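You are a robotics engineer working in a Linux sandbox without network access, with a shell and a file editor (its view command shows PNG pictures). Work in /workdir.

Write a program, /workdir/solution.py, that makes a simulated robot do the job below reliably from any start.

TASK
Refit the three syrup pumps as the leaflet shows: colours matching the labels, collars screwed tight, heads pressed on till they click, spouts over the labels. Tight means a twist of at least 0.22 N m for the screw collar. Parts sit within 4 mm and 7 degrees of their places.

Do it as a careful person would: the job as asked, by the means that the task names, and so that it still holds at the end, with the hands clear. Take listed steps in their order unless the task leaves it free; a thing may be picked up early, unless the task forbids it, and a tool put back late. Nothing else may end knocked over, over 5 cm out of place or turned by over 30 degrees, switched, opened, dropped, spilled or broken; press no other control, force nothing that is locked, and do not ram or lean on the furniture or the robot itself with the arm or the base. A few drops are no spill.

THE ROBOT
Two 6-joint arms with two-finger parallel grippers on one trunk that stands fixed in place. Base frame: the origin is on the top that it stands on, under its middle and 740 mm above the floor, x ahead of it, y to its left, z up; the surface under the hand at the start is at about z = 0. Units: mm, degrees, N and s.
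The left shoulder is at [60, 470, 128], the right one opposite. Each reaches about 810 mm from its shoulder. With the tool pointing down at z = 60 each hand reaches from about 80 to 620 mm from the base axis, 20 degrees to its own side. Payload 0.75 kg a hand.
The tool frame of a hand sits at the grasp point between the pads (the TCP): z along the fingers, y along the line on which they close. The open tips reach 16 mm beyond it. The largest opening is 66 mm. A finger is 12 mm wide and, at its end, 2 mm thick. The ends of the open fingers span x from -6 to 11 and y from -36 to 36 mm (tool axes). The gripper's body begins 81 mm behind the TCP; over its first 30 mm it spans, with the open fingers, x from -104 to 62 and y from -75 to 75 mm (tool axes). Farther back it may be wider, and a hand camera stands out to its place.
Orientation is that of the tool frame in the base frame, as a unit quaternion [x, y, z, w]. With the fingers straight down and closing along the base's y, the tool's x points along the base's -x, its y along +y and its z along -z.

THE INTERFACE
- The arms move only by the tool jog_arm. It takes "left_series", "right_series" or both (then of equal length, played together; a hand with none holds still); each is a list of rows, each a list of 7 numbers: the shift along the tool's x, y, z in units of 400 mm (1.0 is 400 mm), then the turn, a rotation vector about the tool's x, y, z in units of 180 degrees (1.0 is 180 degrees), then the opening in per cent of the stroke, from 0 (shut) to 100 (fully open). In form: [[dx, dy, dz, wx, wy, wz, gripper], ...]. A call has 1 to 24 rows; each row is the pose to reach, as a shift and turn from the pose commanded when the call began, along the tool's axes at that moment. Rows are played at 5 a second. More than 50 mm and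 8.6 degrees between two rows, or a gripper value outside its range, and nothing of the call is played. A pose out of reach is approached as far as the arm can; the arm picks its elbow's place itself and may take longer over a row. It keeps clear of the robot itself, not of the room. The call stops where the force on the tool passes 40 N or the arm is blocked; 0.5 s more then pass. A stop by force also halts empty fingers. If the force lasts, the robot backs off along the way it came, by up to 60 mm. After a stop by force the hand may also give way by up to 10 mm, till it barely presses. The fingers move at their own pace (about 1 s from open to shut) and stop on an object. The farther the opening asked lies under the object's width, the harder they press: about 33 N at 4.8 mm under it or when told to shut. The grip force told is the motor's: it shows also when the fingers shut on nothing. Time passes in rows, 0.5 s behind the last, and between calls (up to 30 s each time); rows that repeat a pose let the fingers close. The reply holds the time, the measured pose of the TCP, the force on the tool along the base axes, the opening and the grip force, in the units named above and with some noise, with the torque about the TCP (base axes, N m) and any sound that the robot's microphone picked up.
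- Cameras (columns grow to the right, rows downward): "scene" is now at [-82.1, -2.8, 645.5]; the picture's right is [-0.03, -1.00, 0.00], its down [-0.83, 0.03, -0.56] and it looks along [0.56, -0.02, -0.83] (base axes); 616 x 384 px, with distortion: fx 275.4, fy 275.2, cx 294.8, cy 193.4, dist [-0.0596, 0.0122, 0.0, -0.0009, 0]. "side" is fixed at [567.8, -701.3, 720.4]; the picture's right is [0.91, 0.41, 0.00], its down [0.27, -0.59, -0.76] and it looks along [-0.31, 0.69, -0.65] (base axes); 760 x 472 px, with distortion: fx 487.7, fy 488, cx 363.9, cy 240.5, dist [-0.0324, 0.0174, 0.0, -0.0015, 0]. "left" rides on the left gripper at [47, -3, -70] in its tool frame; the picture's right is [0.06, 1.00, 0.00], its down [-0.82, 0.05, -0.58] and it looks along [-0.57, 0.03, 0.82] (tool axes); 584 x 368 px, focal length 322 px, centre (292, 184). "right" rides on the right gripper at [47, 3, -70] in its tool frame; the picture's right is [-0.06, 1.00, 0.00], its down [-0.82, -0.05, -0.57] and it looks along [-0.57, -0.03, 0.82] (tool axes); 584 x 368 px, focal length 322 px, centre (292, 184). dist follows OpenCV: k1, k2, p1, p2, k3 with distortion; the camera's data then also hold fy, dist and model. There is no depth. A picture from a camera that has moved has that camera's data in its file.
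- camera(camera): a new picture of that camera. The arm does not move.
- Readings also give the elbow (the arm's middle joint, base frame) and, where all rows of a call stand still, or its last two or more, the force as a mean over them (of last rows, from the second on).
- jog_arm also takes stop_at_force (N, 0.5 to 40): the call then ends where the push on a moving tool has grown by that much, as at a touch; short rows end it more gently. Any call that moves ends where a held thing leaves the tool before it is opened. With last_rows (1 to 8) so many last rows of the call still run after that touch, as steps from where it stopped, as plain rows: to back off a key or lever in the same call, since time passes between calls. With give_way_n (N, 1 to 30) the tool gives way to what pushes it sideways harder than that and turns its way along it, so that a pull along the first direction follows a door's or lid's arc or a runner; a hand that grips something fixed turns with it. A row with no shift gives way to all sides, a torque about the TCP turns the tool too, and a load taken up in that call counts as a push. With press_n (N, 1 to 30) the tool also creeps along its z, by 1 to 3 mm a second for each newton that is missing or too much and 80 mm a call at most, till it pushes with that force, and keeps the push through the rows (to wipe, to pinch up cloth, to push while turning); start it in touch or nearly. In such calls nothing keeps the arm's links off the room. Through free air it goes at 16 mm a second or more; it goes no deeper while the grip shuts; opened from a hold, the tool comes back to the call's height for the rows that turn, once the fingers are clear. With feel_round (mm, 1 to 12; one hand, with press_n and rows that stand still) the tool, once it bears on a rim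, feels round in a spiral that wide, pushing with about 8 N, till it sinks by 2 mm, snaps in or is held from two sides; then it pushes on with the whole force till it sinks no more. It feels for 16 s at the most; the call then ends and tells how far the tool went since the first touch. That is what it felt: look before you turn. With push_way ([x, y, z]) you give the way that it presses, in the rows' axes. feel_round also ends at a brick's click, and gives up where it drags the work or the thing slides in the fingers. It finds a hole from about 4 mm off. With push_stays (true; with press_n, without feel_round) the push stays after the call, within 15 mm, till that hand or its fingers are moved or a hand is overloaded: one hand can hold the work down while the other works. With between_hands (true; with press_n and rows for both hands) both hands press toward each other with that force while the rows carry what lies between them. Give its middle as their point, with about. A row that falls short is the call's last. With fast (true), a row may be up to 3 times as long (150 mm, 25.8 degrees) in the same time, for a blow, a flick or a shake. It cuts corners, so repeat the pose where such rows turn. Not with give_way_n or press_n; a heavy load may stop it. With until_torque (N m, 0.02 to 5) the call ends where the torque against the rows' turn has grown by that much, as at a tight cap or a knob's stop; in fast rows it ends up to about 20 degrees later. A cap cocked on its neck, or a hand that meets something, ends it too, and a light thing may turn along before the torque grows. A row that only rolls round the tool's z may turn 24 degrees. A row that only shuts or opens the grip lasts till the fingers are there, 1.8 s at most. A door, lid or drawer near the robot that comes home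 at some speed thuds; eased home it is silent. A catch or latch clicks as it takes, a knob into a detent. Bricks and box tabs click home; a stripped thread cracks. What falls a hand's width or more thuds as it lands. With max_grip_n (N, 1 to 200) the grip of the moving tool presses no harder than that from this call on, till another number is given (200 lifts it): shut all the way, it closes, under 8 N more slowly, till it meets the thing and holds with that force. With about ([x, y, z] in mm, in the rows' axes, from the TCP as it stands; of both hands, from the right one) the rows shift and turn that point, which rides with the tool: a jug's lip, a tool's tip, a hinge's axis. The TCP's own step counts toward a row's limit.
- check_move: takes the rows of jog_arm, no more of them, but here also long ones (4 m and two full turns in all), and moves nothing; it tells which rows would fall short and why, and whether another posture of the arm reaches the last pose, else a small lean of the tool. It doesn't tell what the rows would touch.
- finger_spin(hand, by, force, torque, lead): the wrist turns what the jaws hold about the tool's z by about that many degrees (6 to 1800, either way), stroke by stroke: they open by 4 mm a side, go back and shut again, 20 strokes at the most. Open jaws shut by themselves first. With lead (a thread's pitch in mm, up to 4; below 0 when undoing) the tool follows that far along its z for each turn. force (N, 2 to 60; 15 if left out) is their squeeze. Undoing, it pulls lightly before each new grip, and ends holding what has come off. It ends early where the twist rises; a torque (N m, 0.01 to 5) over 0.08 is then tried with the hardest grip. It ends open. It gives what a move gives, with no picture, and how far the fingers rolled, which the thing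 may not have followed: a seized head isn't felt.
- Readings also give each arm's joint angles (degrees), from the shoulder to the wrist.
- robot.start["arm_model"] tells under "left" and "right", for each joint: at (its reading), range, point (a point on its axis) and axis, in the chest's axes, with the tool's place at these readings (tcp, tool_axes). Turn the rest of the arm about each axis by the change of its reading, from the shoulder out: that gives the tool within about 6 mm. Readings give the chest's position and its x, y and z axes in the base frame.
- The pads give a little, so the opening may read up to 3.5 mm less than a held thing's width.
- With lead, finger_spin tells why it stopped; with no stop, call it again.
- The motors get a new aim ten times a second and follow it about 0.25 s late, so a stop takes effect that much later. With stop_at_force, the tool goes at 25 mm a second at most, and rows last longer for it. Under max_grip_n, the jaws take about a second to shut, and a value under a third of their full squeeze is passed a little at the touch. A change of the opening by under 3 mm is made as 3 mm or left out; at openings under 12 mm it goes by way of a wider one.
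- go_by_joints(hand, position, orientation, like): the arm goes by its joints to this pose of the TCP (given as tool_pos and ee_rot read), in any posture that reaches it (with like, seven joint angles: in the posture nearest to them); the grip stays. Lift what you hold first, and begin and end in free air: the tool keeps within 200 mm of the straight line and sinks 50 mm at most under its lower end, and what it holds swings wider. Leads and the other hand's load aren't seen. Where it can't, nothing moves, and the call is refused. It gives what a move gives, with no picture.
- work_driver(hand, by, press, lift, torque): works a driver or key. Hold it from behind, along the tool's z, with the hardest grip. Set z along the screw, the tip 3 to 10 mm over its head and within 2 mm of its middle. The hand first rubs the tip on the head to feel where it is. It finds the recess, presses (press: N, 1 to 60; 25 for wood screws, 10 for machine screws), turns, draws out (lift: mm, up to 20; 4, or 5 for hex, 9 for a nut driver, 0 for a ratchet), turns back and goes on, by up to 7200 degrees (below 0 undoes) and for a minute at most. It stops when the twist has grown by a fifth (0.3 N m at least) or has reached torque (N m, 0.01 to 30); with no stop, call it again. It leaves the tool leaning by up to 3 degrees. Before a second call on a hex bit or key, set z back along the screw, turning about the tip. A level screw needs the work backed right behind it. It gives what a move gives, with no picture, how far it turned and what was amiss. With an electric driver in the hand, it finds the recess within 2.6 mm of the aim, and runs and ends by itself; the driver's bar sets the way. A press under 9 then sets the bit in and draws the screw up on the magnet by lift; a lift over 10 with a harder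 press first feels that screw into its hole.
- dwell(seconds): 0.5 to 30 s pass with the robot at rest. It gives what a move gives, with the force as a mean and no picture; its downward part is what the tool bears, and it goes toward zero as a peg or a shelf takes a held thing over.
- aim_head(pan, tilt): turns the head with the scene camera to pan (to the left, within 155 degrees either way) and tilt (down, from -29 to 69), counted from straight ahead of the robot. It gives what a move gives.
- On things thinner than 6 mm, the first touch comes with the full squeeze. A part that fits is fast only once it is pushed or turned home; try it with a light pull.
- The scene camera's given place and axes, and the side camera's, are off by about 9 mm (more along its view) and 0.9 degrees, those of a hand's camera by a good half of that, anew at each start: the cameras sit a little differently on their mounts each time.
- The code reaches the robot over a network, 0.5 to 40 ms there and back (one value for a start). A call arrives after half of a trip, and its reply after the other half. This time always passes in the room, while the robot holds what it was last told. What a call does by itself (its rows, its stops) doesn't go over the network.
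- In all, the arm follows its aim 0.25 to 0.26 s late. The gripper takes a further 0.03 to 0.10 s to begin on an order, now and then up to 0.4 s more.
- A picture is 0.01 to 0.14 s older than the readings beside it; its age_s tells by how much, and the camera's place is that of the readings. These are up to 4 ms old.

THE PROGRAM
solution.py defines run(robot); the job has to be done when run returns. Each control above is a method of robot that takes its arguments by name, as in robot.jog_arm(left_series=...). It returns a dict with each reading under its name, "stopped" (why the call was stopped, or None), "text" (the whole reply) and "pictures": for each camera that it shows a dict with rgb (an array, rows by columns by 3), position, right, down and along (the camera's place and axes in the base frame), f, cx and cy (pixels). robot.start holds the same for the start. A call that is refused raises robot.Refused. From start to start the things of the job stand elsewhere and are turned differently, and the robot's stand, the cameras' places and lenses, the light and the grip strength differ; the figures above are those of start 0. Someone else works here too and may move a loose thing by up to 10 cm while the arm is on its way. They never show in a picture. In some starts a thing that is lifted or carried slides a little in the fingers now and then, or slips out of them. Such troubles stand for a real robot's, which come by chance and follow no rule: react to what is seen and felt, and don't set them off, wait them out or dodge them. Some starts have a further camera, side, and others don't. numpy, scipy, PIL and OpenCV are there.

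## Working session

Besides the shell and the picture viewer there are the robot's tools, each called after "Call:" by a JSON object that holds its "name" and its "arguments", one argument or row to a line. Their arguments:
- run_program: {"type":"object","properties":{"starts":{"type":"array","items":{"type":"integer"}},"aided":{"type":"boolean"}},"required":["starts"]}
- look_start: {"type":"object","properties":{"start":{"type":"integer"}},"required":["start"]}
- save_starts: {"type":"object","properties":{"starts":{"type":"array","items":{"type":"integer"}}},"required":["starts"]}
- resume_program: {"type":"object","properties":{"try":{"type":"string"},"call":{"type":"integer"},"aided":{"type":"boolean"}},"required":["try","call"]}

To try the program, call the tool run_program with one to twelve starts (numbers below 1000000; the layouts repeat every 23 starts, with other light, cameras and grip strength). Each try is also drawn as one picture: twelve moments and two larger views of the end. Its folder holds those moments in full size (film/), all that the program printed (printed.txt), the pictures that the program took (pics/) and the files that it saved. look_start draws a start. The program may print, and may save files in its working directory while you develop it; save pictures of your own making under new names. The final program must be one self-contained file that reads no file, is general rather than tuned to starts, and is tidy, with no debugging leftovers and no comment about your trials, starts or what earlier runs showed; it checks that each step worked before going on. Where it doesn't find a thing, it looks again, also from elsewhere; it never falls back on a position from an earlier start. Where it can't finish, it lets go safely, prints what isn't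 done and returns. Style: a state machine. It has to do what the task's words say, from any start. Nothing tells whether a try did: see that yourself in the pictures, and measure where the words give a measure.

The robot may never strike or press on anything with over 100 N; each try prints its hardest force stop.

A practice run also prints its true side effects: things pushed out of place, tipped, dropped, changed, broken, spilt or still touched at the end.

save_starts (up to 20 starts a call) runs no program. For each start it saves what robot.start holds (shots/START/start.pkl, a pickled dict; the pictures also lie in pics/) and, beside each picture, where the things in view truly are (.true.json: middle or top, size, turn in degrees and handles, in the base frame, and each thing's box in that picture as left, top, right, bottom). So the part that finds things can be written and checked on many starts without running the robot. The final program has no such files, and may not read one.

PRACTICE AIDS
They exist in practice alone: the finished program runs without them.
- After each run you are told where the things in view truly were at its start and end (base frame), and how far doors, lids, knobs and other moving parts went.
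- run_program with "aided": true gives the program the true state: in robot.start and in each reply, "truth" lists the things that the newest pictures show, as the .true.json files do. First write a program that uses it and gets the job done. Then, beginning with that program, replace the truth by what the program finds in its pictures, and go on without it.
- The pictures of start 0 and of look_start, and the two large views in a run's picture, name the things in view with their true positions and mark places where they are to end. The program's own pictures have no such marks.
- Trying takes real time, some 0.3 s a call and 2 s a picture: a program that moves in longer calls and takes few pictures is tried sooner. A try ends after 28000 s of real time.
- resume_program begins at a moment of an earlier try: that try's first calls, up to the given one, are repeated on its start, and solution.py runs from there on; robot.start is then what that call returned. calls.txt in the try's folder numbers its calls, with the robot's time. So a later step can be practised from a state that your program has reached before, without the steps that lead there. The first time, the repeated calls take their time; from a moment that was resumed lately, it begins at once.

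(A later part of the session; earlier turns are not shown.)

```bash
cd /workdir && cat src/50_machine.py
```

```text
# ---------------------------------------------------------------- the job

JOBS = [(kind[colour] if isinstance(kind, dict) else kind, colour)
        for kind in (BARREL, SPRING, PLUNGERS, COLLAR, HEADS) for colour in COLOURS]
SETBACKS = 10       # as many are put up with for one part
NUDGES = 1.6 * np.array([(0, 0), (0, 0), (-1, 0), (1, 0), (0, 1), (0, -1), (-2, 0), (2, 0)])
TIGHT = 0.36        # as read: the twist that is asked for, the wrist's friction, and a margin
THREAD_PITCH = 3.0
WRIST_RANGE = 163.0


class Refit:
    """The state machine. Each state does and checks one thing, and returns the next state."""

    def __init__(self, robot):
        self.robot = robot
        self.cell = Cell(robot)
        self.stock = Stock(self.cell)
        self.jobs = list(JOBS)
        self.ready = False
        self.arm = self.cell.arms[0]
        self.thing = self.grasp = self.taking = self.home = self.spot = self.spin = self.seen = None
        self.begin_job()

    def begin_job(self):
        self.setbacks = self.refusals = 0
        self.aside = np.zeros(3)
        self.on_pump = self.fast = False
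        self.stock.mirages = []
        for arm in self.cell.arms:
            arm.shunned = []

    def run(self, state):
        while state:
            try:
                enter(self, state)
                state = state()
            except (Setback, self.robot.Refused) as setback:
                print(f"{state.__name__}: {setback}")
                self.setbacks += 1
                state = self.recover if self.setbacks < SETBACKS else self.give_up

    @property
    def kind(self):
        return self.jobs[0][0]

    @property
    def colour(self):
        return self.jobs[0][1]

    def berth(self):
        kind = self.kind
        pose = Pose(self.aside) * self.cell.seat(self.colour, kind.release)
        return self.spot or Berth(pose, kind.entry - kind.release, (self.colour,))

    # States

    def prepare(self):
        self.cell.find_station()
        for arm in self.cell.arms:
            self.arm = arm
            self.cell.calibrate(arm)
        self.cell.anchor()
        self.ready = True
        return self.choose

    def choose(self):
        """Pick a part and a grasp for the next job."""
        if not self.jobs:
            return self.finish
        self.spot = None
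        if not self.stock.of(self.kind):
            return self.search
        cost, self.grasp, self.spot, self.thing = plan(self.cell, self.stock.of(self.kind), self.berth())
        if cost == np.inf:
            self.stock.drop(self.thing)
            raise Setback(f"no grasp for the {self.kind.name}")
        self.arm = self.grasp.arm
        note("plan", self.kind.name, self.colour, self.thing.pose.at, cost, self.arm.side, self.grasp.grip.frame.at,
             self.grasp.tool.axes[:, 2], self.spot and self.spot.pose.at)
        return self.approach

    def search(self):
        """Look until a part of the job's kind is found, whether it stands or has fallen."""
        stock, kind = self.stock, self.kind
        around = stock.fallen.get(kind, self.thing.pose.at if self.thing else self.cell.station.at)
        for view in stock.views(kind, around):
            stock.take_in(view)
            if stock.of(kind) or view.arm and any(stock.inspect(kind, place) for place in stock.hints(view, kind)[:2]):
                return self.choose
        self.setbacks += SETBACKS // 2
        raise Setback(f"no {kind.name} is to be seen")

    def approach(self):
        """Go near the part, see where exactly it is, and bring the open fingers round it."""
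        arm, thing, stock = self.arm, self.thing, self.stock
        arm.opening = self.grasp.opening
        self.cell.go(arm, backed(thing.pose * self.grasp.tool, APPROACH))
        view = arm.look()
        if thing.holder and not stock.track_holder(view, thing.holder):
            stock.empty(thing.holder)
            raise Setback(f"the {thing.holder.name} has been moved")
        pose = thing.sighted(view)
        if not pose:
            stock.drop(thing)
            stock.mirages.append(thing.middle())
            raise Setback(f"the {self.kind.name} isn't where it was")
        thing.pose = pose
        stock.add(thing)
        if pick_cost(self.cell, self.grasp, thing) == np.inf:
            raise Setback(f"the {self.kind.name} needs another grasp")
        self.close_in(self.grasp, thing, view)
        return self.pick

    def pick(self):
        """Grip the part and lift it clear."""
        arm, thing = self.arm, self.thing
        self.stock.drop(thing)
        self.take_hold(self.grasp, thing)
        self.home, self.refusals = Berth(thing.pose, thing.lift - 15, (thing.holder,)), 0
        arm.glide(raised(arm.pose(), thing.lift), 8)
        self.need_hold()
        return self.onward()

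    def present(self):
        """Hold the part out to the other hand."""
        arm = self.arm
        _, self.taking, pose = plan_meeting(self.cell, self.grasp, placings(self.cell, self.kind, self.berth()))
        if not pose:
            self.refusals += 2
            raise Setback(f"the {self.kind.name} can't be handed over in this grasp")
        note("meeting", pose.at, self.taking.tool.axes[:, 2], hands_gap(self.grasp, self.taking))
        self.cell.go(arm, pose * self.grasp.tool)
        self.need_hold()
        self.see_held(arm.look())
        if hands_gap(self.grasp, self.taking) < 1:
            raise Setback(f"the {self.kind.name} has slid in the fingers")
        return self.take_over

    def take_over(self):
        """Grip the part with the other hand, and let go with the first."""
        giver, taker = self.arm, self.taking.arm
        thing = Thing(self.kind, giver.pose() * giver.held, astray=True)
        taker.opening = self.taking.opening
        self.cell.go(taker, backed(thing.pose * self.taking.tool, APPROACH), alone=False)
        view = self.look(taker)
        thing.pose = thing.sighted(view) or thing.pose
        try:
            self.close_in(self.taking, thing, view)
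            self.take_hold(self.taking, thing)
            self.arm, self.grasp, self.home, self.refusals = taker, self.taking, None, 0
        finally:
            idle = self.cell.other(self.arm)
            idle.let_go()
            idle.glide(backed(idle.pose(), APPROACH), 6)
        return self.carry

    def carry(self):
        """Bring the part beside its berth, and see from there how the station stands."""
        arm, berth = self.arm, self.berth()
        _, self.spin = best_of([0.0] if self.kind.shape.spout else TURNS, lambda spin: place_cost(
            self.cell, self.grasp, berth, spun(berth.pose, spin) * self.grasp.tool))
        if self.spin is None:
            self.refusals += 2
            raise Setback(f"the {self.kind.name} can't be brought to its place in this grasp")
        if not self.spot:
            self.cell.go(arm, self.lookout())
            self.need_hold()
            view = arm.look()
            self.see_held(view)
            self.need_station(view)
            self.see_mouth(view)
        return self.insert

    def insert(self):
        """Lower the part into its berth; where it catches, lift it and try a little aside."""
        arm = self.arm
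        self.cell.go(arm, raised(self.letting_go(), self.berth().lead_in + HOVER))
        for nudge in NUDGES:
            self.need_hold()
            view = arm.look()
            self.see_held(view)
            self.see_mouth(view)
            tool, lead_in = self.letting_go(), self.berth().lead_in
            tool.at += unit(tool.axes[:, :2].T * [1, 1, 0]).T @ nudge
            arm.land(raised(tool, lead_in + 4), arm.held.at)
            note("mouth", (arm.pose() * arm.held).at - self.berth().pose.at - lead_in * UP, self.aside)
            if self.press_on(tool) if self.kind.shape.spout and not self.spot else self.lower(tool, lead_in):
                return self.release
            arm.glide(raised(tool, lead_in + HOVER), 6)
        self.refusals += 1
        raise Setback(f"the {self.kind.name} doesn't go in")

    def release(self):
        arm = self.arm
        self.on_pump = not self.spot
        if self.spot is self.home is not None:
            self.stock.add(self.thing)
        elif self.spot:
            self.stock.add(Thing(self.kind, spun(self.spot.pose, self.spin)))
        arm.let_go()
        arm.glide(backed(arm.pose(), APPROACH))
        return self.check if self.on_pump else self.choose

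    def check(self):
        """Look at the pump: is the part on it, and how does it sit?"""
        kind, arm, views = self.kind, self.arm, []
        top = self.cell.seat(self.colour, kind.seat)(kind.shape.skin[-8:])
        self.seen = arm.outlook().showing(arm.pose().inverse()(top)).mean() > 0.7 and self.on_the_pump(arm.look())
        for distance in (130, 160):
            view = not self.seen and self.cell.look_at(top, distance, 35, views, (10, 20) if kind is SPRING else (-15, 0))
            if view:
                self.arm, self.seen = view.arm, self.on_the_pump(view)
                views.append(view)
        if not self.seen:
            self.stock.fallen.setdefault(kind, top[0])
            self.on_pump = self.fast = False
            raise Setback(f"the {kind.name} isn't on the {self.colour} pump")
        off = self.cell.seat(self.colour, kind.seat).twist_to(self.seen)
        note("sits", off * [1, 1, 1, 0, 0, 57.3])
        if kind is COLLAR and not self.fast:
            return self.screw
        if kind.shape.spout and abs(off[5]) > rad(4):
            return self.turn_spout
        if kind.shape.spout and not self.fast:
            return self.press_top
        self.cell.fitted[self.colour].append(kind)
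        self.cell.set_station(self.cell.station)
        self.jobs.pop(0)
        self.begin_job()
        return self.choose

    def screw(self):
        """Run the collar down, stroke by stroke, and tighten it."""
        cell, opening = self.cell, 58.0
        _, arm = best_of(cell.arms, lambda arm: summed(
            cell.unease(arm, self.on_axis(arm, height, roll), opening, (self.colour,))
            for height in (120, 200) for roll in range(-150, 151, 60)))
        if not arm:
            raise Setback("neither arm stands upright over the collar")
        self.arm, arm.opening = arm, opening
        cell.go(arm, self.on_axis(arm, 200, -WRIST_RANGE))
        self.need_station(arm.look())
        turned_by = 0.0
        while turned_by < 1600:
            arm.glide(self.on_axis(arm, 124, -WRIST_RANGE)) if turned_by == 0 else None
            arm.land(self.on_axis(arm, 120, -WRIST_RANGE), PAD * UP, 1.2)
            if not arm.close_on(COLLAR.other_grips[0].width):
                raise Setback("the fingers don't hold the collar")
            note("stroke", turned_by, arm.gap, arm.pose()(PAD * UP) - cell.seat(self.colour, 0).at, arm.force)
            start = arm.rolled()
            while arm.rolled() < WRIST_RANGE - 12 and not self.fast:
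                before, by = arm.rolled(), min(WRIST_RANGE - arm.rolled(), 170)
                arm.roll(by, by / 360 * THREAD_PITCH, until_torque=0.12)
                note("turned", arm.rolled(), arm.force, arm.twist, arm.stopped)
                self.fast = bool(arm.stopped) and self.tighten()
                if arm.rolled() < before + 3:
                    break
            turned_by += max(arm.rolled() - start, 100)
            arm.grip(opening if self.fast else 52)
            if self.fast:
                arm.glide(raised(arm.pose(), 80))
                return self.check
            arm.roll(-WRIST_RANGE - arm.rolled(), step=23)
        raise Setback("the collar doesn't get tight")

    def turn_spout(self):
        """Grip the head on its pump, and turn its spout over the label."""
        thing = Thing(self.kind, self.seen)
        berth = Berth(self.cell.seat(self.colour, self.seen.at[2]), 0, (self.colour,))
        _, grasp = plan_move(self.cell, thing, placings(self.cell, self.kind, berth))
        if not grasp:
            raise Setback("no grasp for turning the spout")
        self.setbacks += 1
        self.arm = arm = grasp.arm
        arm.opening = grasp.opening
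        self.cell.go(arm, backed(thing.pose * grasp.tool, APPROACH))
        arm.land(thing.pose * grasp.tool)
        if not arm.close_on(grasp.grip.width):
            raise Setback("the fingers don't hold the head")
        arm.glide(berth.pose * self.seen.inverse() * arm.pose(), 2)
        arm.let_go()
        arm.glide(backed(arm.pose(), APPROACH))
        return self.check

    def press_top(self):
        """Press the head on with the shut fingertips."""
        tip, top = PAD + 5 * UP, self.seen(self.kind.shape.height * UP)
        _, choice = best_of([(arm, Pose(top - axes @ tip, axes)) for arm in self.cell.arms
                             for axes in (tool_down(yaw) for yaw in TURNS)], lambda choice: summed(
            self.cell.unease(choice[0], raised(choice[1], height), 0, (self.colour,)) for height in (0, APPROACH)))
        if not choice:
            raise Setback("neither arm stands upright over the head")
        self.arm, tool = choice
        arm = self.arm
        arm.opening = 0.0
        self.cell.go(arm, raised(tool, 25))
        arm.land(raised(tool, 6), tip)
        arm.probe(raised(tool, -5), 6)
        self.fast = any(arm.press(tip, force) for force in (18, 25, 32))
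        arm.opening = self.kind.grip.width + SPREAD
        arm.glide(raised(tool, 30))
        if not self.fast:
            raise Setback("the head doesn't click")
        return self.check

    def recover(self):
        """Get clear, and go on from what is true now."""
        arm = self.arm
        arm.grip(arm.opening)
        if arm.held and arm.holds():
            self.cell.withdraw(arm)
            if self.refusals >= 2 and self.home:
                self.spot = self.home
            return self.onward()
        if arm.held:
            self.stock.fallen[self.kind], self.on_pump = arm.pose().at, True
        arm.let_go()
        self.cell.withdraw(arm)
        return self.check if self.on_pump else self.choose if self.ready else self.prepare

    def give_up(self):
        """Set down what is in the hand, and stop."""
        arm = self.arm
        try:
            if arm.held and arm.holds():
                self.cell.withdraw(arm)
                home = self.home or Berth(Pose(free_spots(self.cell, arm.pose().at)[0], (arm.pose() * arm.held).axes), 0)
                self.cell.go(arm, raised(home.pose * self.grasp.tool, home.lead_in + HOVER))
                arm.probe(home.pose * self.grasp.tool, 8)
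        except (Setback, self.robot.Refused) as setback:
            print(f"give_up: {setback}")
        return self.finish

    def finish(self):
        for arm in (self.arm, self.cell.other(self.arm)):
            try:
                arm.let_go()
                self.cell.withdraw(arm)
                self.cell.park(arm)
            except (Setback, self.robot.Refused) as setback:
                print(f"finish: {setback}")
        print("Not done: " + ", ".join(f"{kind.name} ({colour} pump)" for kind, colour in self.jobs)
              if self.jobs else "All three pumps are refitted.")

    # What the states share

    def onward(self):
        """The state that goes on with a held part."""
        return self.carry if self.spot or self.grasp.grip is self.kind.grip else self.present

    def look(self, arm):
        """A hand's view, past the other hand's fingers."""
        view, other = arm.look(), self.cell.other(arm)
        hide_fingers(view, other.pose(), other.gap)
        return view

    def close_in(self, grasp, thing, view):
        """Look at a part once more from nearer by, and bring the open fingers round it."""
        arm = grasp.arm
        arm.glide(backed(thing.pose * grasp.tool, 15))
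        nearer = self.look(arm)
        fit = thing.fit([nearer], thing.pose)
        note("second", fit.quality, thing.pose.twist_to(fit.pose) * [1, 1, 1, 57.3, 57.3, 57.3])
        if fit.quality < 0.25:
            raise Setback(f"the {self.kind.name} has moved")
        thing.pose = thing.fit([view, nearer], fit.pose, (3, 2)).pose
        arm.land(thing.pose * grasp.tool, tolerance=1.0 if thing.astray else 1.6)

    def take_hold(self, grasp, thing):
        """Shut the fingers on a part, which centres it between them."""
        arm = grasp.arm
        if not arm.close_on(grasp.grip.width):
            raise Setback(f"the fingers haven't caught the {self.kind.name}")
        note("gripped", arm.gap, arm.force)
        held = arm.pose().inverse() * thing.pose
        self.hold(grasp, Pose([0, -held(grasp.grip.frame.at)[1], 0]) * held)

    def hold(self, grasp, pose):
        grasp.arm.hold(self.kind, pose)
        grasp.tool = pose.inverse()

    def need_hold(self):
        if not self.arm.holds():
            raise Setback(f"the {self.kind.name} isn't between the fingers")

    def need_station(self, view):
        if not self.cell.track_station(view):
            self.cell.find_station()
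            raise Setback("the station has been moved")

    def letting_go(self):
        """The tool pose at which the held part is in its berth."""
        return spun(self.berth().pose, self.spin) * self.grasp.tool

    def lookout(self):
        """A tool pose beside the berth, from which the camera sees the pump's disc past the held part."""
        arm, outlook = self.arm, self.arm.outlook()
        hover = raised(self.letting_go(), self.berth().lead_in + HOVER + 5)
        disc = self.cell.seat(self.colour, STATION_TOP)(circle_edge(0 * UP, DISC_RADIUS + 4, 24)[:, 0])
        side = unit(hover.axes[:, 1] * [1, 1, 0])
        ways = np.array([np.cross(side, UP), side, UP])
        shifts = np.array(list(itertools.product((-90, -60, -30, 0, 30, 60, 90), (-60, -40, 40, 60), (0, 25, 50)))) @ ways
        _, tool = best_of([Pose(hover.at + shift, hover.axes) for shift in shifts], lambda tool: (
            10 * (1 - outlook.showing(tool.inverse()(disc)).mean()) + norm(tool.at - hover.at) / 50
            + 0.3 * self.cell.unease(arm, tool, arm.gap, least=12, loaded=True)))
        return tool or hover

    def lower(self, tool, lead_in):
        """Feel the way past the entry, and then on to the berth; tells whether the part got there."""
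        arm = self.arm
        stages = [(lead_in - 7, 4.2)] * int(lead_in > 10 and self.kind is not COLLAR) + [(-2, np.clip(0.6 * lead_in, 5.5, 10))]
        for height, slack in stages:
            arm.probe(raised(tool, height), 10)
            self.need_hold()
            note("in", height, (arm.pose() * arm.held).at - self.berth().pose.at, arm.force, arm.stopped and "STOP")
            if (arm.pose() * arm.held).at[2] > self.berth().pose.at[2] + height + slack:
                return False
        return True

    def press_on(self, tool):
        """Set the head on its plunger and press; tells whether it clicked."""
        arm = self.arm
        arm.probe(raised(tool, -4), 10)
        note("in", (arm.pose() * arm.held).at - self.berth().pose.at, arm.force, arm.stopped and "STOP")
        for force in (15, 20):
            self.need_hold()
            self.fast = arm.press(PAD, force)
            note("pressed", force, self.fast, (arm.pose() * arm.held).at - self.berth().pose.at, arm.gap)
            if self.fast:
                arm.press(PAD, 10)
                break
        return self.fast

    def see_held(self, view):
        """Correct the held part's pose, should it have slid in the fingers; then hide it in the view."""
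        arm = self.arm
        score, fit = in_hand(view, self.kind, self.grasp.grip, view.tool * arm.held)
        twist = (view.tool * arm.held).twist_to(fit.pose)
        note("held", score, fit.quality, twist[:3] @ view.tool.axes, deg(twist[3:] @ view.tool.axes))
        if score > 0.3:
            self.hold(self.grasp, view.tool.inverse() * fit.pose)
        view.hide(view.tool(arm.load))

    def see_mouth(self, view):
        """Find how far aside of its place that stands which the part has to go into or onto."""
        guide = {BARREL: NECK, HEADS[self.colour]: PLUNGERS[self.colour]}.get(self.kind, BARREL)
        seat = self.cell.seat(self.colour, guide.seat)
        score, pose = scan(view, guide.seated, [seat], grid(3, 0.5), by_grain)
        fit = Fit([view], guide.seated, pose, freedom((1, 1, 0.3), 0), (3, 2, 2))
        note("guide", score, fit.count, fit.quality, fit.pose.at - seat.at)
        if score > 0.4 and fit.count > 35 and not self.spot:
            self.aside = (fit.pose.at - seat.at) * [1, 1, 0]

    def on_the_pump(self, view):
        """The pose of the job's part on its pump, or None if the view doesn't show it there."""
        kind, seat = self.kind, self.cell.seat
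        self.cell.track_station(view)
        shifts = np.array(list(itertools.product((-1, 0, 1), (-1, 0, 1), np.arange(-3, 20, 0.7))))
        mouth, barrel = scan(view, BARREL_TOP, [seat(self.colour, BARREL.seat)], shifts[shifts[:, 2] < 6], by_grain)
        note("mouth seen", mouth)
        if kind is BARREL:
            return barrel if mouth > 0.45 else None
        pose = seat(self.colour, kind.seat)
        if kind is SPRING:
            steep = unit(view.pose.at - barrel(BARREL.shape.height * UP))[2] > np.cos(rad(25))
            note("coils", steep and by_grain(view, coils_in_barrel, barrel, NO_SHIFT, 1.0)[0])
            return pose if steep and by_grain(view, coils_in_barrel, barrel, NO_SHIFT, 1.0)[0] > 0.24 else None
        score, pose = scan(view, kind.seated, turned(pose, 45, 3) if kind.shape.spout else [pose], shifts, by_grain)
        fit = Fit([view], kind.seated, pose, freedom((0.7, 0.7, 1), (0, 0, 3)), (3, 2, 2))
        note("on pump", score, fit.count, fit.quality)
        return fit.pose if score > (max(mouth, 0.25) if kind is COLLAR else 0.42) else None

    def on_axis(self, arm, height, roll):
        """The tool upright on the pump's axis, with its pads at a height and its wrist rolled by some degrees."""
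        tool = Pose(self.cell.seat(self.colour, height + PAD[2]).at, tool_down(0))
        q = arm.kin.inverse(arm.calibration.base.inverse() * tool)
        return tool if q is None else spun(tool, rad(roll) - (q - arm.calibration.offsets)[5] * arm.kin.signs[5])

    def tighten(self):
        """Creep on from a rise of the twist; tells whether it has come to be tight."""
        arm, firm = self.arm, 0
        for step in range(16):
            if arm.rolled() > WRIST_RANGE + 6:
                break
            arm.roll(0.2 if firm else 0.8 if arm.twist > 0.2 else 1.5)
            note("creep", arm.rolled(), arm.twist)
            firm = firm + 1 if arm.twist > TIGHT else 0
            if firm == 2:
                return True
            if step >= 4 and arm.twist < 0.12:
                break
        return False


def run(robot):
    refit = Refit(robot)
    refit.run(refit.prepare)
```

```bash
cd /workdir && cat src/10_kin.py src/12_vision.py
```

```text
import copy
import itertools

import cv2
import numpy as np
from scipy.optimize import least_squares
from scipy.spatial.distance import cdist
from scipy.spatial.transform import Rotation

rad, deg, norm = np.radians, np.degrees, np.linalg.norm
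UP = np.array([0.0, 0.0, 1.0])


# ---------------------------------------------------------------- geometry and kinematics

def rot_z(a):
    c, s = np.cos(a), np.sin(a)
    return np.array([[c, -s, 0], [s, c, 0], [0, 0, 1]])


def rot_y(a):
    c, s = np.cos(a), np.sin(a)
    return np.array([[c, 0, s], [0, 1, 0], [-s, 0, c]])


def rot_of(vector):
    return cv2.Rodrigues(np.array(vector, float))[0]


def vec_of(matrix):
    return Rotation.from_matrix(matrix).as_rotvec()


def unit(v):
    return v / np.maximum(norm(v, axis=-1, keepdims=True), 1e-9)


def wrap(angle):
    return (angle + np.pi) % (2 * np.pi) - np.pi


def bearing(way):
    return np.arctan2(way[1], way[0])


def first(pair):
    return pair[0]


def tool_down(yaw, tilt=0.0):
    """Tool axes with the camera facing along yaw and the fingers leaning that way by tilt."""
    return rot_z(yaw) @ rot_y(np.pi - tilt)


class Pose:
    """A place and axes."""

    def __init__(self, at=(0, 0, 0), axes=np.eye(3)):
        self.at, self.axes = np.array(at, float), axes

    def __mul__(self, other):
        return Pose(self(other.at), self.axes @ other.axes)

    def __call__(self, points):
        return self.at + np.asarray(points) @ self.axes.T

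    def inverse(self):
        return Pose(-self.axes.T @ self.at, self.axes.T)

    def moved(self, twist):
        """Shifted and turned about its own origin, along the outer axes."""
        return Pose(self.at + twist[:3], rot_of(twist[3:]) @ self.axes)

    def twist_to(self, other):
        return np.r_[other.at - self.at, vec_of(other.axes @ self.axes.T)]


def raised(pose, height):
    return Pose(pose.at + height * UP, pose.axes)


def backed(tool, length):
    return tool * Pose([0, 0, -length])


def spun(pose, angle):
    return pose * Pose(axes=rot_z(angle))


UPPER_ARM = np.array([59.55, 0.0, 300.0])
FOREARM = 300.0
HAND = 199.8
JOINTS = [0, 1, 3, 4, 5, 6]


class Kinematics:
    """Closed-form model of one arm, with the wrist bent the usual way."""

    def __init__(self, start, side):
        model = start["arm_model"][side]
        self.shoulder = np.array(model["point"][1]) + np.round(start["chest position"])
        mirror = np.sign(model["axis"][0][2])
        self.signs = np.array([mirror, 1, 1, mirror, 1, mirror])
        self.limits = rad(np.array(model["range"])[JOINTS])
        self.limits[2, 0] = np.arctan2(UPPER_ARM[0], UPPER_ARM[2])
        self.limits[4, 0] = rad(12)
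        self.limits[5] = rad([-172, 172])

    def frames(self, q):
        """TCP, tool axes, and a point on each joint's axis with that axis."""
        q = q * self.signs
        r1 = rot_z(q[0])
        r2 = r1 @ rot_y(q[1])
        r3 = r2 @ rot_y(q[2])
        r4 = r3 @ rot_z(q[3])
        tool = r4 @ rot_y(q[4]) @ rot_z(q[5])
        elbow = self.shoulder + r2 @ UPPER_ARM
        wrist = elbow + r3[:, 2] * FOREARM
        points = np.array([self.shoulder, self.shoulder, elbow, wrist, wrist, wrist])
        axes = np.array([UP, r1[:, 1], r1[:, 1], r3[:, 2], r4[:, 1], tool[:, 2]])
        return wrist + tool[:, 2] * HAND, tool, points, axes * self.signs[:, None]

    def forward(self, q):
        return Pose(*self.frames(q)[:2])

    def jacobian(self, q, point=np.zeros(3)):
        tcp, tool, points, axes = self.frames(q)
        return np.vstack([np.cross(axes, tcp + tool @ point - points).T, axes.T])

    def inverse(self, tool):
        wrist = tool.at - tool.axes[:, 2] * HAND - self.shoulder
        upper, crook = norm(UPPER_ARM), np.arctan2(UPPER_ARM[0], UPPER_ARM[2])
        cosine = (wrist @ wrist - upper ** 2 - FOREARM ** 2) / (2 * upper * FOREARM)
        if abs(cosine) > 1:
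            return None
        bend = np.arccos(cosine)
        swing = bearing(wrist)
        lift = (np.arctan2(norm(wrist[:2]), wrist[2]) - crook
                - np.arctan2(FOREARM * np.sin(bend), upper + FOREARM * cosine))
        m = (rot_z(swing) @ rot_y(lift + bend + crook)).T @ tool.axes
        return self.signs * [swing, lift, bend + crook, np.arctan2(m[1, 2], m[0, 2]),
                             np.arccos(np.clip(m[2, 2], -1, 1)), np.arctan2(m[2, 1], -m[2, 0])]

    def margin(self, q):
        return min((q - self.limits[:, 0]).min(), (self.limits[:, 1] - q).min())


# ---------------------------------------------------------------- pictures, and fitting shapes to them

def camera_pose(picture):
    axes = np.array([picture["right"], picture["down"], picture["along"]]).T
    return Pose(picture["position"], Rotation.from_matrix(axes).as_matrix())


def ramp(value, low, high):
    return np.clip((value - low) / (high - low), 0, 1)


def blurred(image, width):
    return cv2.GaussianBlur(image, (0, 0), width)


# hue, its tolerance and the least saturation, once the table has been made grey
HUES = {"orange": (23, 15, 0.62), "pink": (-18, 19, 0.28), "green": (130, 28, 0.30), "blue": (215, 28, 0.24)}
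DISC = cv2.getStructuringElement(cv2.MORPH_ELLIPSE, (5, 5))


class View:
    """A picture, balanced on the table's colour, with the pose of its camera."""

    def __init__(self, picture):
        self.pose, self.arm = camera_pose(picture), None
        self.focal = np.array([picture["f"], picture.get("fy", picture["f"])])
        self.centre = np.array([picture["cx"], picture["cy"]]) - 0.5
        rgb = np.ascontiguousarray(picture["rgb"])
        if picture.get("dist") is not None:
            lens = np.vstack([np.c_[np.diag(self.focal), self.centre], [0, 0, 1]])
            rgb = cv2.undistort(rgb, lens, np.array(picture["dist"], float))
        self.develop(rgb)

    def develop(self, rgb):
        self.rgb = rgb
        image = blurred(rgb.astype(np.float32), 0.7)
        some = image[::4, ::4].reshape(-1, 3) + 1
        level = some.mean(1)
        pale = (np.ptp(some, axis=1) < 0.4 * level) & (level > np.median(level)) & (some.max(1) < 245)
        pale = some[pale] if pale.sum() > 50 else some
        image /= np.median(pale / pale.mean(1, keepdims=True), 0) * np.median(pale.mean(1))
        self.shade = np.sqrt(image + 0.03)
        self.light = image.mean(2)
        red, green, blue = np.moveaxis(image, 2, 0) / (self.light + 0.08)
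        self.chroma = (2 * red - green - blue) / 6 ** 0.5 + 1j * (green - blue) / 2 ** 0.5
        self.clear = np.ones_like(self.light)
        self.tones = {}

    def tone(self, name):
        """How much each pixel looks like the named material, from 0 to 1."""
        if name not in self.tones:
            if name == "dark":
                self.tones[name] = ramp(np.log(self.light + 0.02), np.log(0.75), np.log(0.15))
            elif name == "wire":
                ridges = blurred(abs(cv2.Laplacian(blurred(self.shade.mean(2), 0.7), -1)), 1.2)
                self.tones[name] = cv2.dilate(cv2.erode(ramp(ridges / (self.noise(ridges) + 5e-4), 1.7, 3.2),
                                                        DISC, iterations=2), DISC)
            elif name == "not blue":
                self.tones[name] = 1 - self.tone("blue")
            else:
                hue, tolerance, least = HUES[name]
                off = abs(np.angle(self.chroma * np.exp(-1j * rad(hue)), deg=True))
                self.tones[name] = (ramp(off, tolerance + 4, tolerance - 4)
                                    * ramp(abs(self.chroma), 0.6 * least, 1.15 * least))
            self.tones[name] = self.tones[name].astype(np.float32)
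        return self.tones[name]

    def noise(self, values):
        """For each pixel, the median of these values over the pixels that are about as light."""
        bands = np.searchsorted(np.quantile(self.light, (0.1, 0.3, 0.5, 0.7)), self.light)
        medians = np.array([np.median(values[bands == k]) if (bands == k).any() else 0 for k in range(5)])
        return blurred(medians[bands], 3)

    def grain(self, blur):
        """Each pixel's gradient with its angle doubled, of a length near 1 where it stands out of the noise."""
        if blur not in self.tones:
            right, down = (cv2.Sobel(self.shade, -1, *way) for way in ((1, 0), (0, 1)))
            squares = np.dstack([np.sum(square, 2) for square in (right ** 2 - down ** 2, 2 * right * down, right ** 2 + down ** 2)])
            floor = (5 * self.noise(squares[..., 2]) + 1e-3) / (1 + blur) ** 2
            squares = blurred(squares, blur) if blur else squares
            self.tones[blur] = (squares[..., :2] / (squares[..., 2] + floor)[..., None]).astype(np.float32)
        return self.tones[blur]

    def project(self, points):
        local = (points - self.pose.at) @ self.pose.axes
        return local[..., :2] / np.maximum(local[..., 2:], 1) * self.focal + self.centre

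    def hide(self, points):
        """Leave out of account what lies behind the convex body with these corners."""
        points = points[(points - self.pose.at) @ self.pose.axes[:, 2] > 5]
        if len(points) > 2:
            cv2.fillConvexPoly(self.clear, cv2.convexHull(np.round(self.project(points)).astype(np.int32)), 0)

    def hide_balls(self, balls):
        depths = (balls[:, :3] - self.pose.at) @ self.pose.axes[:, 2]
        for ball, depth in zip(balls, depths):
            if depth > 2 * ball[3]:
                centre = np.round(self.project(ball[:3])).astype(int).tolist()
                cv2.circle(self.clear, centre, int(ball[3] * self.focal[0] / depth), 0, -1)

    def showing(self, points):
        """Which of these points are in the picture and not hidden."""
        return sample(self.clear, self.project(points)[:, None])[:, 0] > 0.5

    def fork(self):
        """A copy in which more can be hidden."""
        view = copy.copy(self)
        view.clear = self.clear.copy()
        return view


def sample(image, pixels):
    """The image's values at a table of pixels; zero outside."""
    pixels = np.clip(pixels, -5, 5000).astype(np.float32)
    return np.concatenate([cv2.remap(image, pixels[k:k + 30000], None, cv2.INTER_LINEAR)
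                           for k in range(0, len(pixels), 30000)])


def circle_edge(centre, radius, count):
    """Edges are arrays of (point, tangent, outward direction)."""
    angles = np.arange(count) * 2 * np.pi / count
    out = np.c_[np.cos(angles), np.sin(angles), 0 * angles]
    return np.stack([centre + radius * out, np.cross(UP, out), out], 1)


def line_edge(a, b, outward, count):
    a, b = np.array(a, float), np.array(b, float)
    points = a + (b - a) * (np.arange(count)[:, None] + 1) / (count + 1)
    return np.stack(np.broadcast_arrays(points, unit(b - a), outward), 1)


def match_edges(view, pose, edges, tone, reach):
    """For each edge point in view: the point, its pixel as found, the normal there, and whether it was found."""
    points = pose(edges[:, 0])
    at = view.project(points)
    seen = sample(view.clear, at[:, None])[:, 0] > 0.99 if len(at) else np.zeros(0, bool)
    edges, points, at = edges[seen], points[seen], at[seen]
    if not len(at):
        return edges[:, 0], at, at, np.zeros(0, bool)
    along, out = (view.project(points + 0.1 * edges[:, k] @ pose.axes.T) - at for k in (1, 2))
    across = unit(along)[:, ::-1] * [1, -1]
    across *= np.where(np.sum(across * out, 1) < 0, -1, 1)[:, None]
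    steps = np.arange(-reach - 2, reach + 2.1, 0.5)
    strip = at[:, None] + across[:, None] * steps[:, None]
    shade = sample(view.shade, strip)
    slope = norm(shade[:, 4:-2] - shade[:, 2:-4], axis=2)
    before, middle, after = slope[:, :-2], slope[:, 1:-1], slope[:, 2:]
    clear = sample(view.clear, strip)
    worth = middle * (middle >= after) * (middle > before) * (np.minimum(clear[:, :-8], clear[:, 8:]) > 0.99)
    worth *= middle > 0.025
    if tone:
        values = sample(view.tone(tone), strip)
        contrast = values[:, :-8] - values[:, 8:]
        worth = np.sqrt(worth) * contrast * (contrast > 0.15)
    offsets = steps[4:-4]
    rows, best = np.arange(len(at)), np.argmax(worth * np.exp(-(offsets / reach) ** 2), 1)
    a, b, c = before[rows, best], middle[rows, best], after[rows, best]
    shift = offsets[best] + 0.5 * np.clip(0.5 * (a - c) / np.minimum(a - 2 * b + c, -1e-9), -1, 1)
    return edges[:, 0], at + across * shift[:, None], across, worth[rows, best] > 0


def freedom(shift, turn, axes=np.eye(3), pivot=np.zeros(3)):
    """How far a pose may be off, as a matrix of twists: spreads along and about the given axes (mm, degrees).
    It turns about the pivot, which is given from its origin."""
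    spread = np.kron(np.eye(2), axes) * np.r_[np.ones(3) * shift, rad(np.ones(3) * turn)]
    spread[:3, 3:] = np.cross(pivot, spread[3:, 3:].T).T
    return spread


class Fit:
    """The pose at which a shape's edges lie on those of the views; quality is the share that do."""

    def __init__(self, views, shape, guess, spread, reaches=(8, 5, 3, 2, 2)):
        x = np.zeros(6)
        for reach in reaches:
            pose = guess.moved(spread @ x)
            matches = [(view, *match_edges(view, pose, edges, tone, reach))
                       for view in views for edges, tone in shape(pose.inverse()(view.pose.at))
                       if tone or reach < 6]
            for _ in range(4):
                miss, jac = self.misses(matches, guess.moved(spread @ x))
                jac = jac @ spread
                weighted = jac.T / (1 + (miss / max(reach / 4, 0.6)) ** 2)
                firmness = weighted @ jac + np.eye(6)
                x -= np.linalg.solve(firmness, weighted @ miss + x)
        self.pose = guess.moved(spread @ x)
        self.covariance = spread @ np.linalg.inv(firmness) @ spread.T
        self.count = int(np.sum(abs(self.misses(matches, self.pose)[0]) < 1))
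        self.quality = self.count / max(sum(len(match[1]) for match in matches), 1)

    @staticmethod
    def misses(matches, pose):
        misses, jacs = [np.zeros(0)], [np.zeros((0, 6))]
        for view, points, pixels, across, found in matches:
            points, across = pose(points[found]), across[found]
            local = (points - view.pose.at) @ view.pose.axes
            pull = across * view.focal / local[:, 2:]
            pull = np.c_[pull, -np.sum(pull * local[:, :2], 1) / local[:, 2]] @ view.pose.axes.T
            misses.append(np.sum((view.project(points) - pixels[found]) * across, 1))
            jacs.append(np.c_[pull, np.cross(points - pose.at, pull)])
        return np.concatenate(misses), np.vstack(jacs)


def grid(span, step, axes=np.eye(3)[:2]):
    """Shifts along these axes, as far as span either way."""
    return np.array(list(itertools.product(np.arange(-span, span + 0.1, step), repeat=len(axes)))) @ axes


def turned(pose, span, step):
    return [spun(pose, angle) for angle in rad(np.arange(-span, span + 0.1, step))]


def by_tone(view, shape, pose, shifts, margin=None):
    """For each shift: how much more of its tone the shape has a margin inside its outline than outside."""
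    margin = max(margin or 0.8 * norm(shifts[1] - shifts[0]), 1.5 * norm(pose.at - view.pose.at) / view.focal[0])
    score, seen, count = np.zeros(len(shifts)), np.zeros(len(shifts)), 0
    for edges, tone in shape(pose.inverse()(view.pose.at)):
        if tone and len(edges):
            edges = edges[::1 + len(edges) // 60]
            inner, outer = (view.project(pose(edges[:, 0] + way * edges[:, 2]) + shifts[:, None])
                            for way in (-margin, margin))
            clear = sample(view.clear, inner) * sample(view.clear, outer)
            score += np.sum((sample(view.tone(tone), inner) - sample(view.tone(tone), outer)) * clear, 1)
            seen += clear.sum(1)
            count += len(edges)
    return score / np.maximum(seen, 0.7 * count + 1e-6)


def by_grain(view, shape, pose, shifts, slack=0.0):
    """For each shift: how well the picture's edges run along those of the shape, give or take a slack in mm."""
    edges = np.vstack([edges for edges, _ in shape(pose.inverse()(view.pose.at))])
    edges = edges[::1 + len(edges) // 80] if slack else edges
    points = pose(edges[:, 0])
    right, down = unit(view.project(points + 0.1 * edges[:, 1] @ pose.axes.T) - view.project(points)).T
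    pixels = view.project(points + shifts[:, None])
    clear = sample(view.clear, pixels)
    grain = view.grain(round(2 * slack * view.focal[0] / norm(pose.at - view.pose.at)) / 2)
    along = np.sum(sample(grain, pixels) * np.c_[down ** 2 - right ** 2, -2 * right * down], 2)
    return np.sum(along * clear, 1) / np.maximum(clear.sum(1), (0.7 if slack else 0.5) * len(edges))


def scan(view, shape, guesses, shifts, cue=by_tone, tolls=0.0):
    """The best score and pose of a shape among the guesses, shifted; 1 is perfect. Tolls tip the choice."""
    scores = np.array([cue(view, shape, pose, shifts) for pose in guesses])
    guess, shift = np.unravel_index(np.argmax(scores - tolls), scores.shape)
    return scores[guess, shift], Pose(guesses[guess].at + shifts[shift], guesses[guess].axes)


WORK_AREA = np.stack(np.meshgrid(np.arange(-90.0, 600, 3), np.arange(-570.0, 571, 3), 0.0), -1)[:, :, 0]


def peaks(view, tone, height, radius, count):
    """The likeliest places on the table of patches with this tone and radius, at this height."""
    image = sample(view.tone(tone) * view.clear, view.project(WORK_AREA + height * UP))
    response = blurred(image, radius / 6) - blurred(image, radius / 2)
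    tops = (response > 0.12) & (response == cv2.dilate(response, np.ones((int(radius / 3) * 2 + 1,) * 2)))
    return WORK_AREA[tops][np.argsort(-response[tops])[:count]]
```

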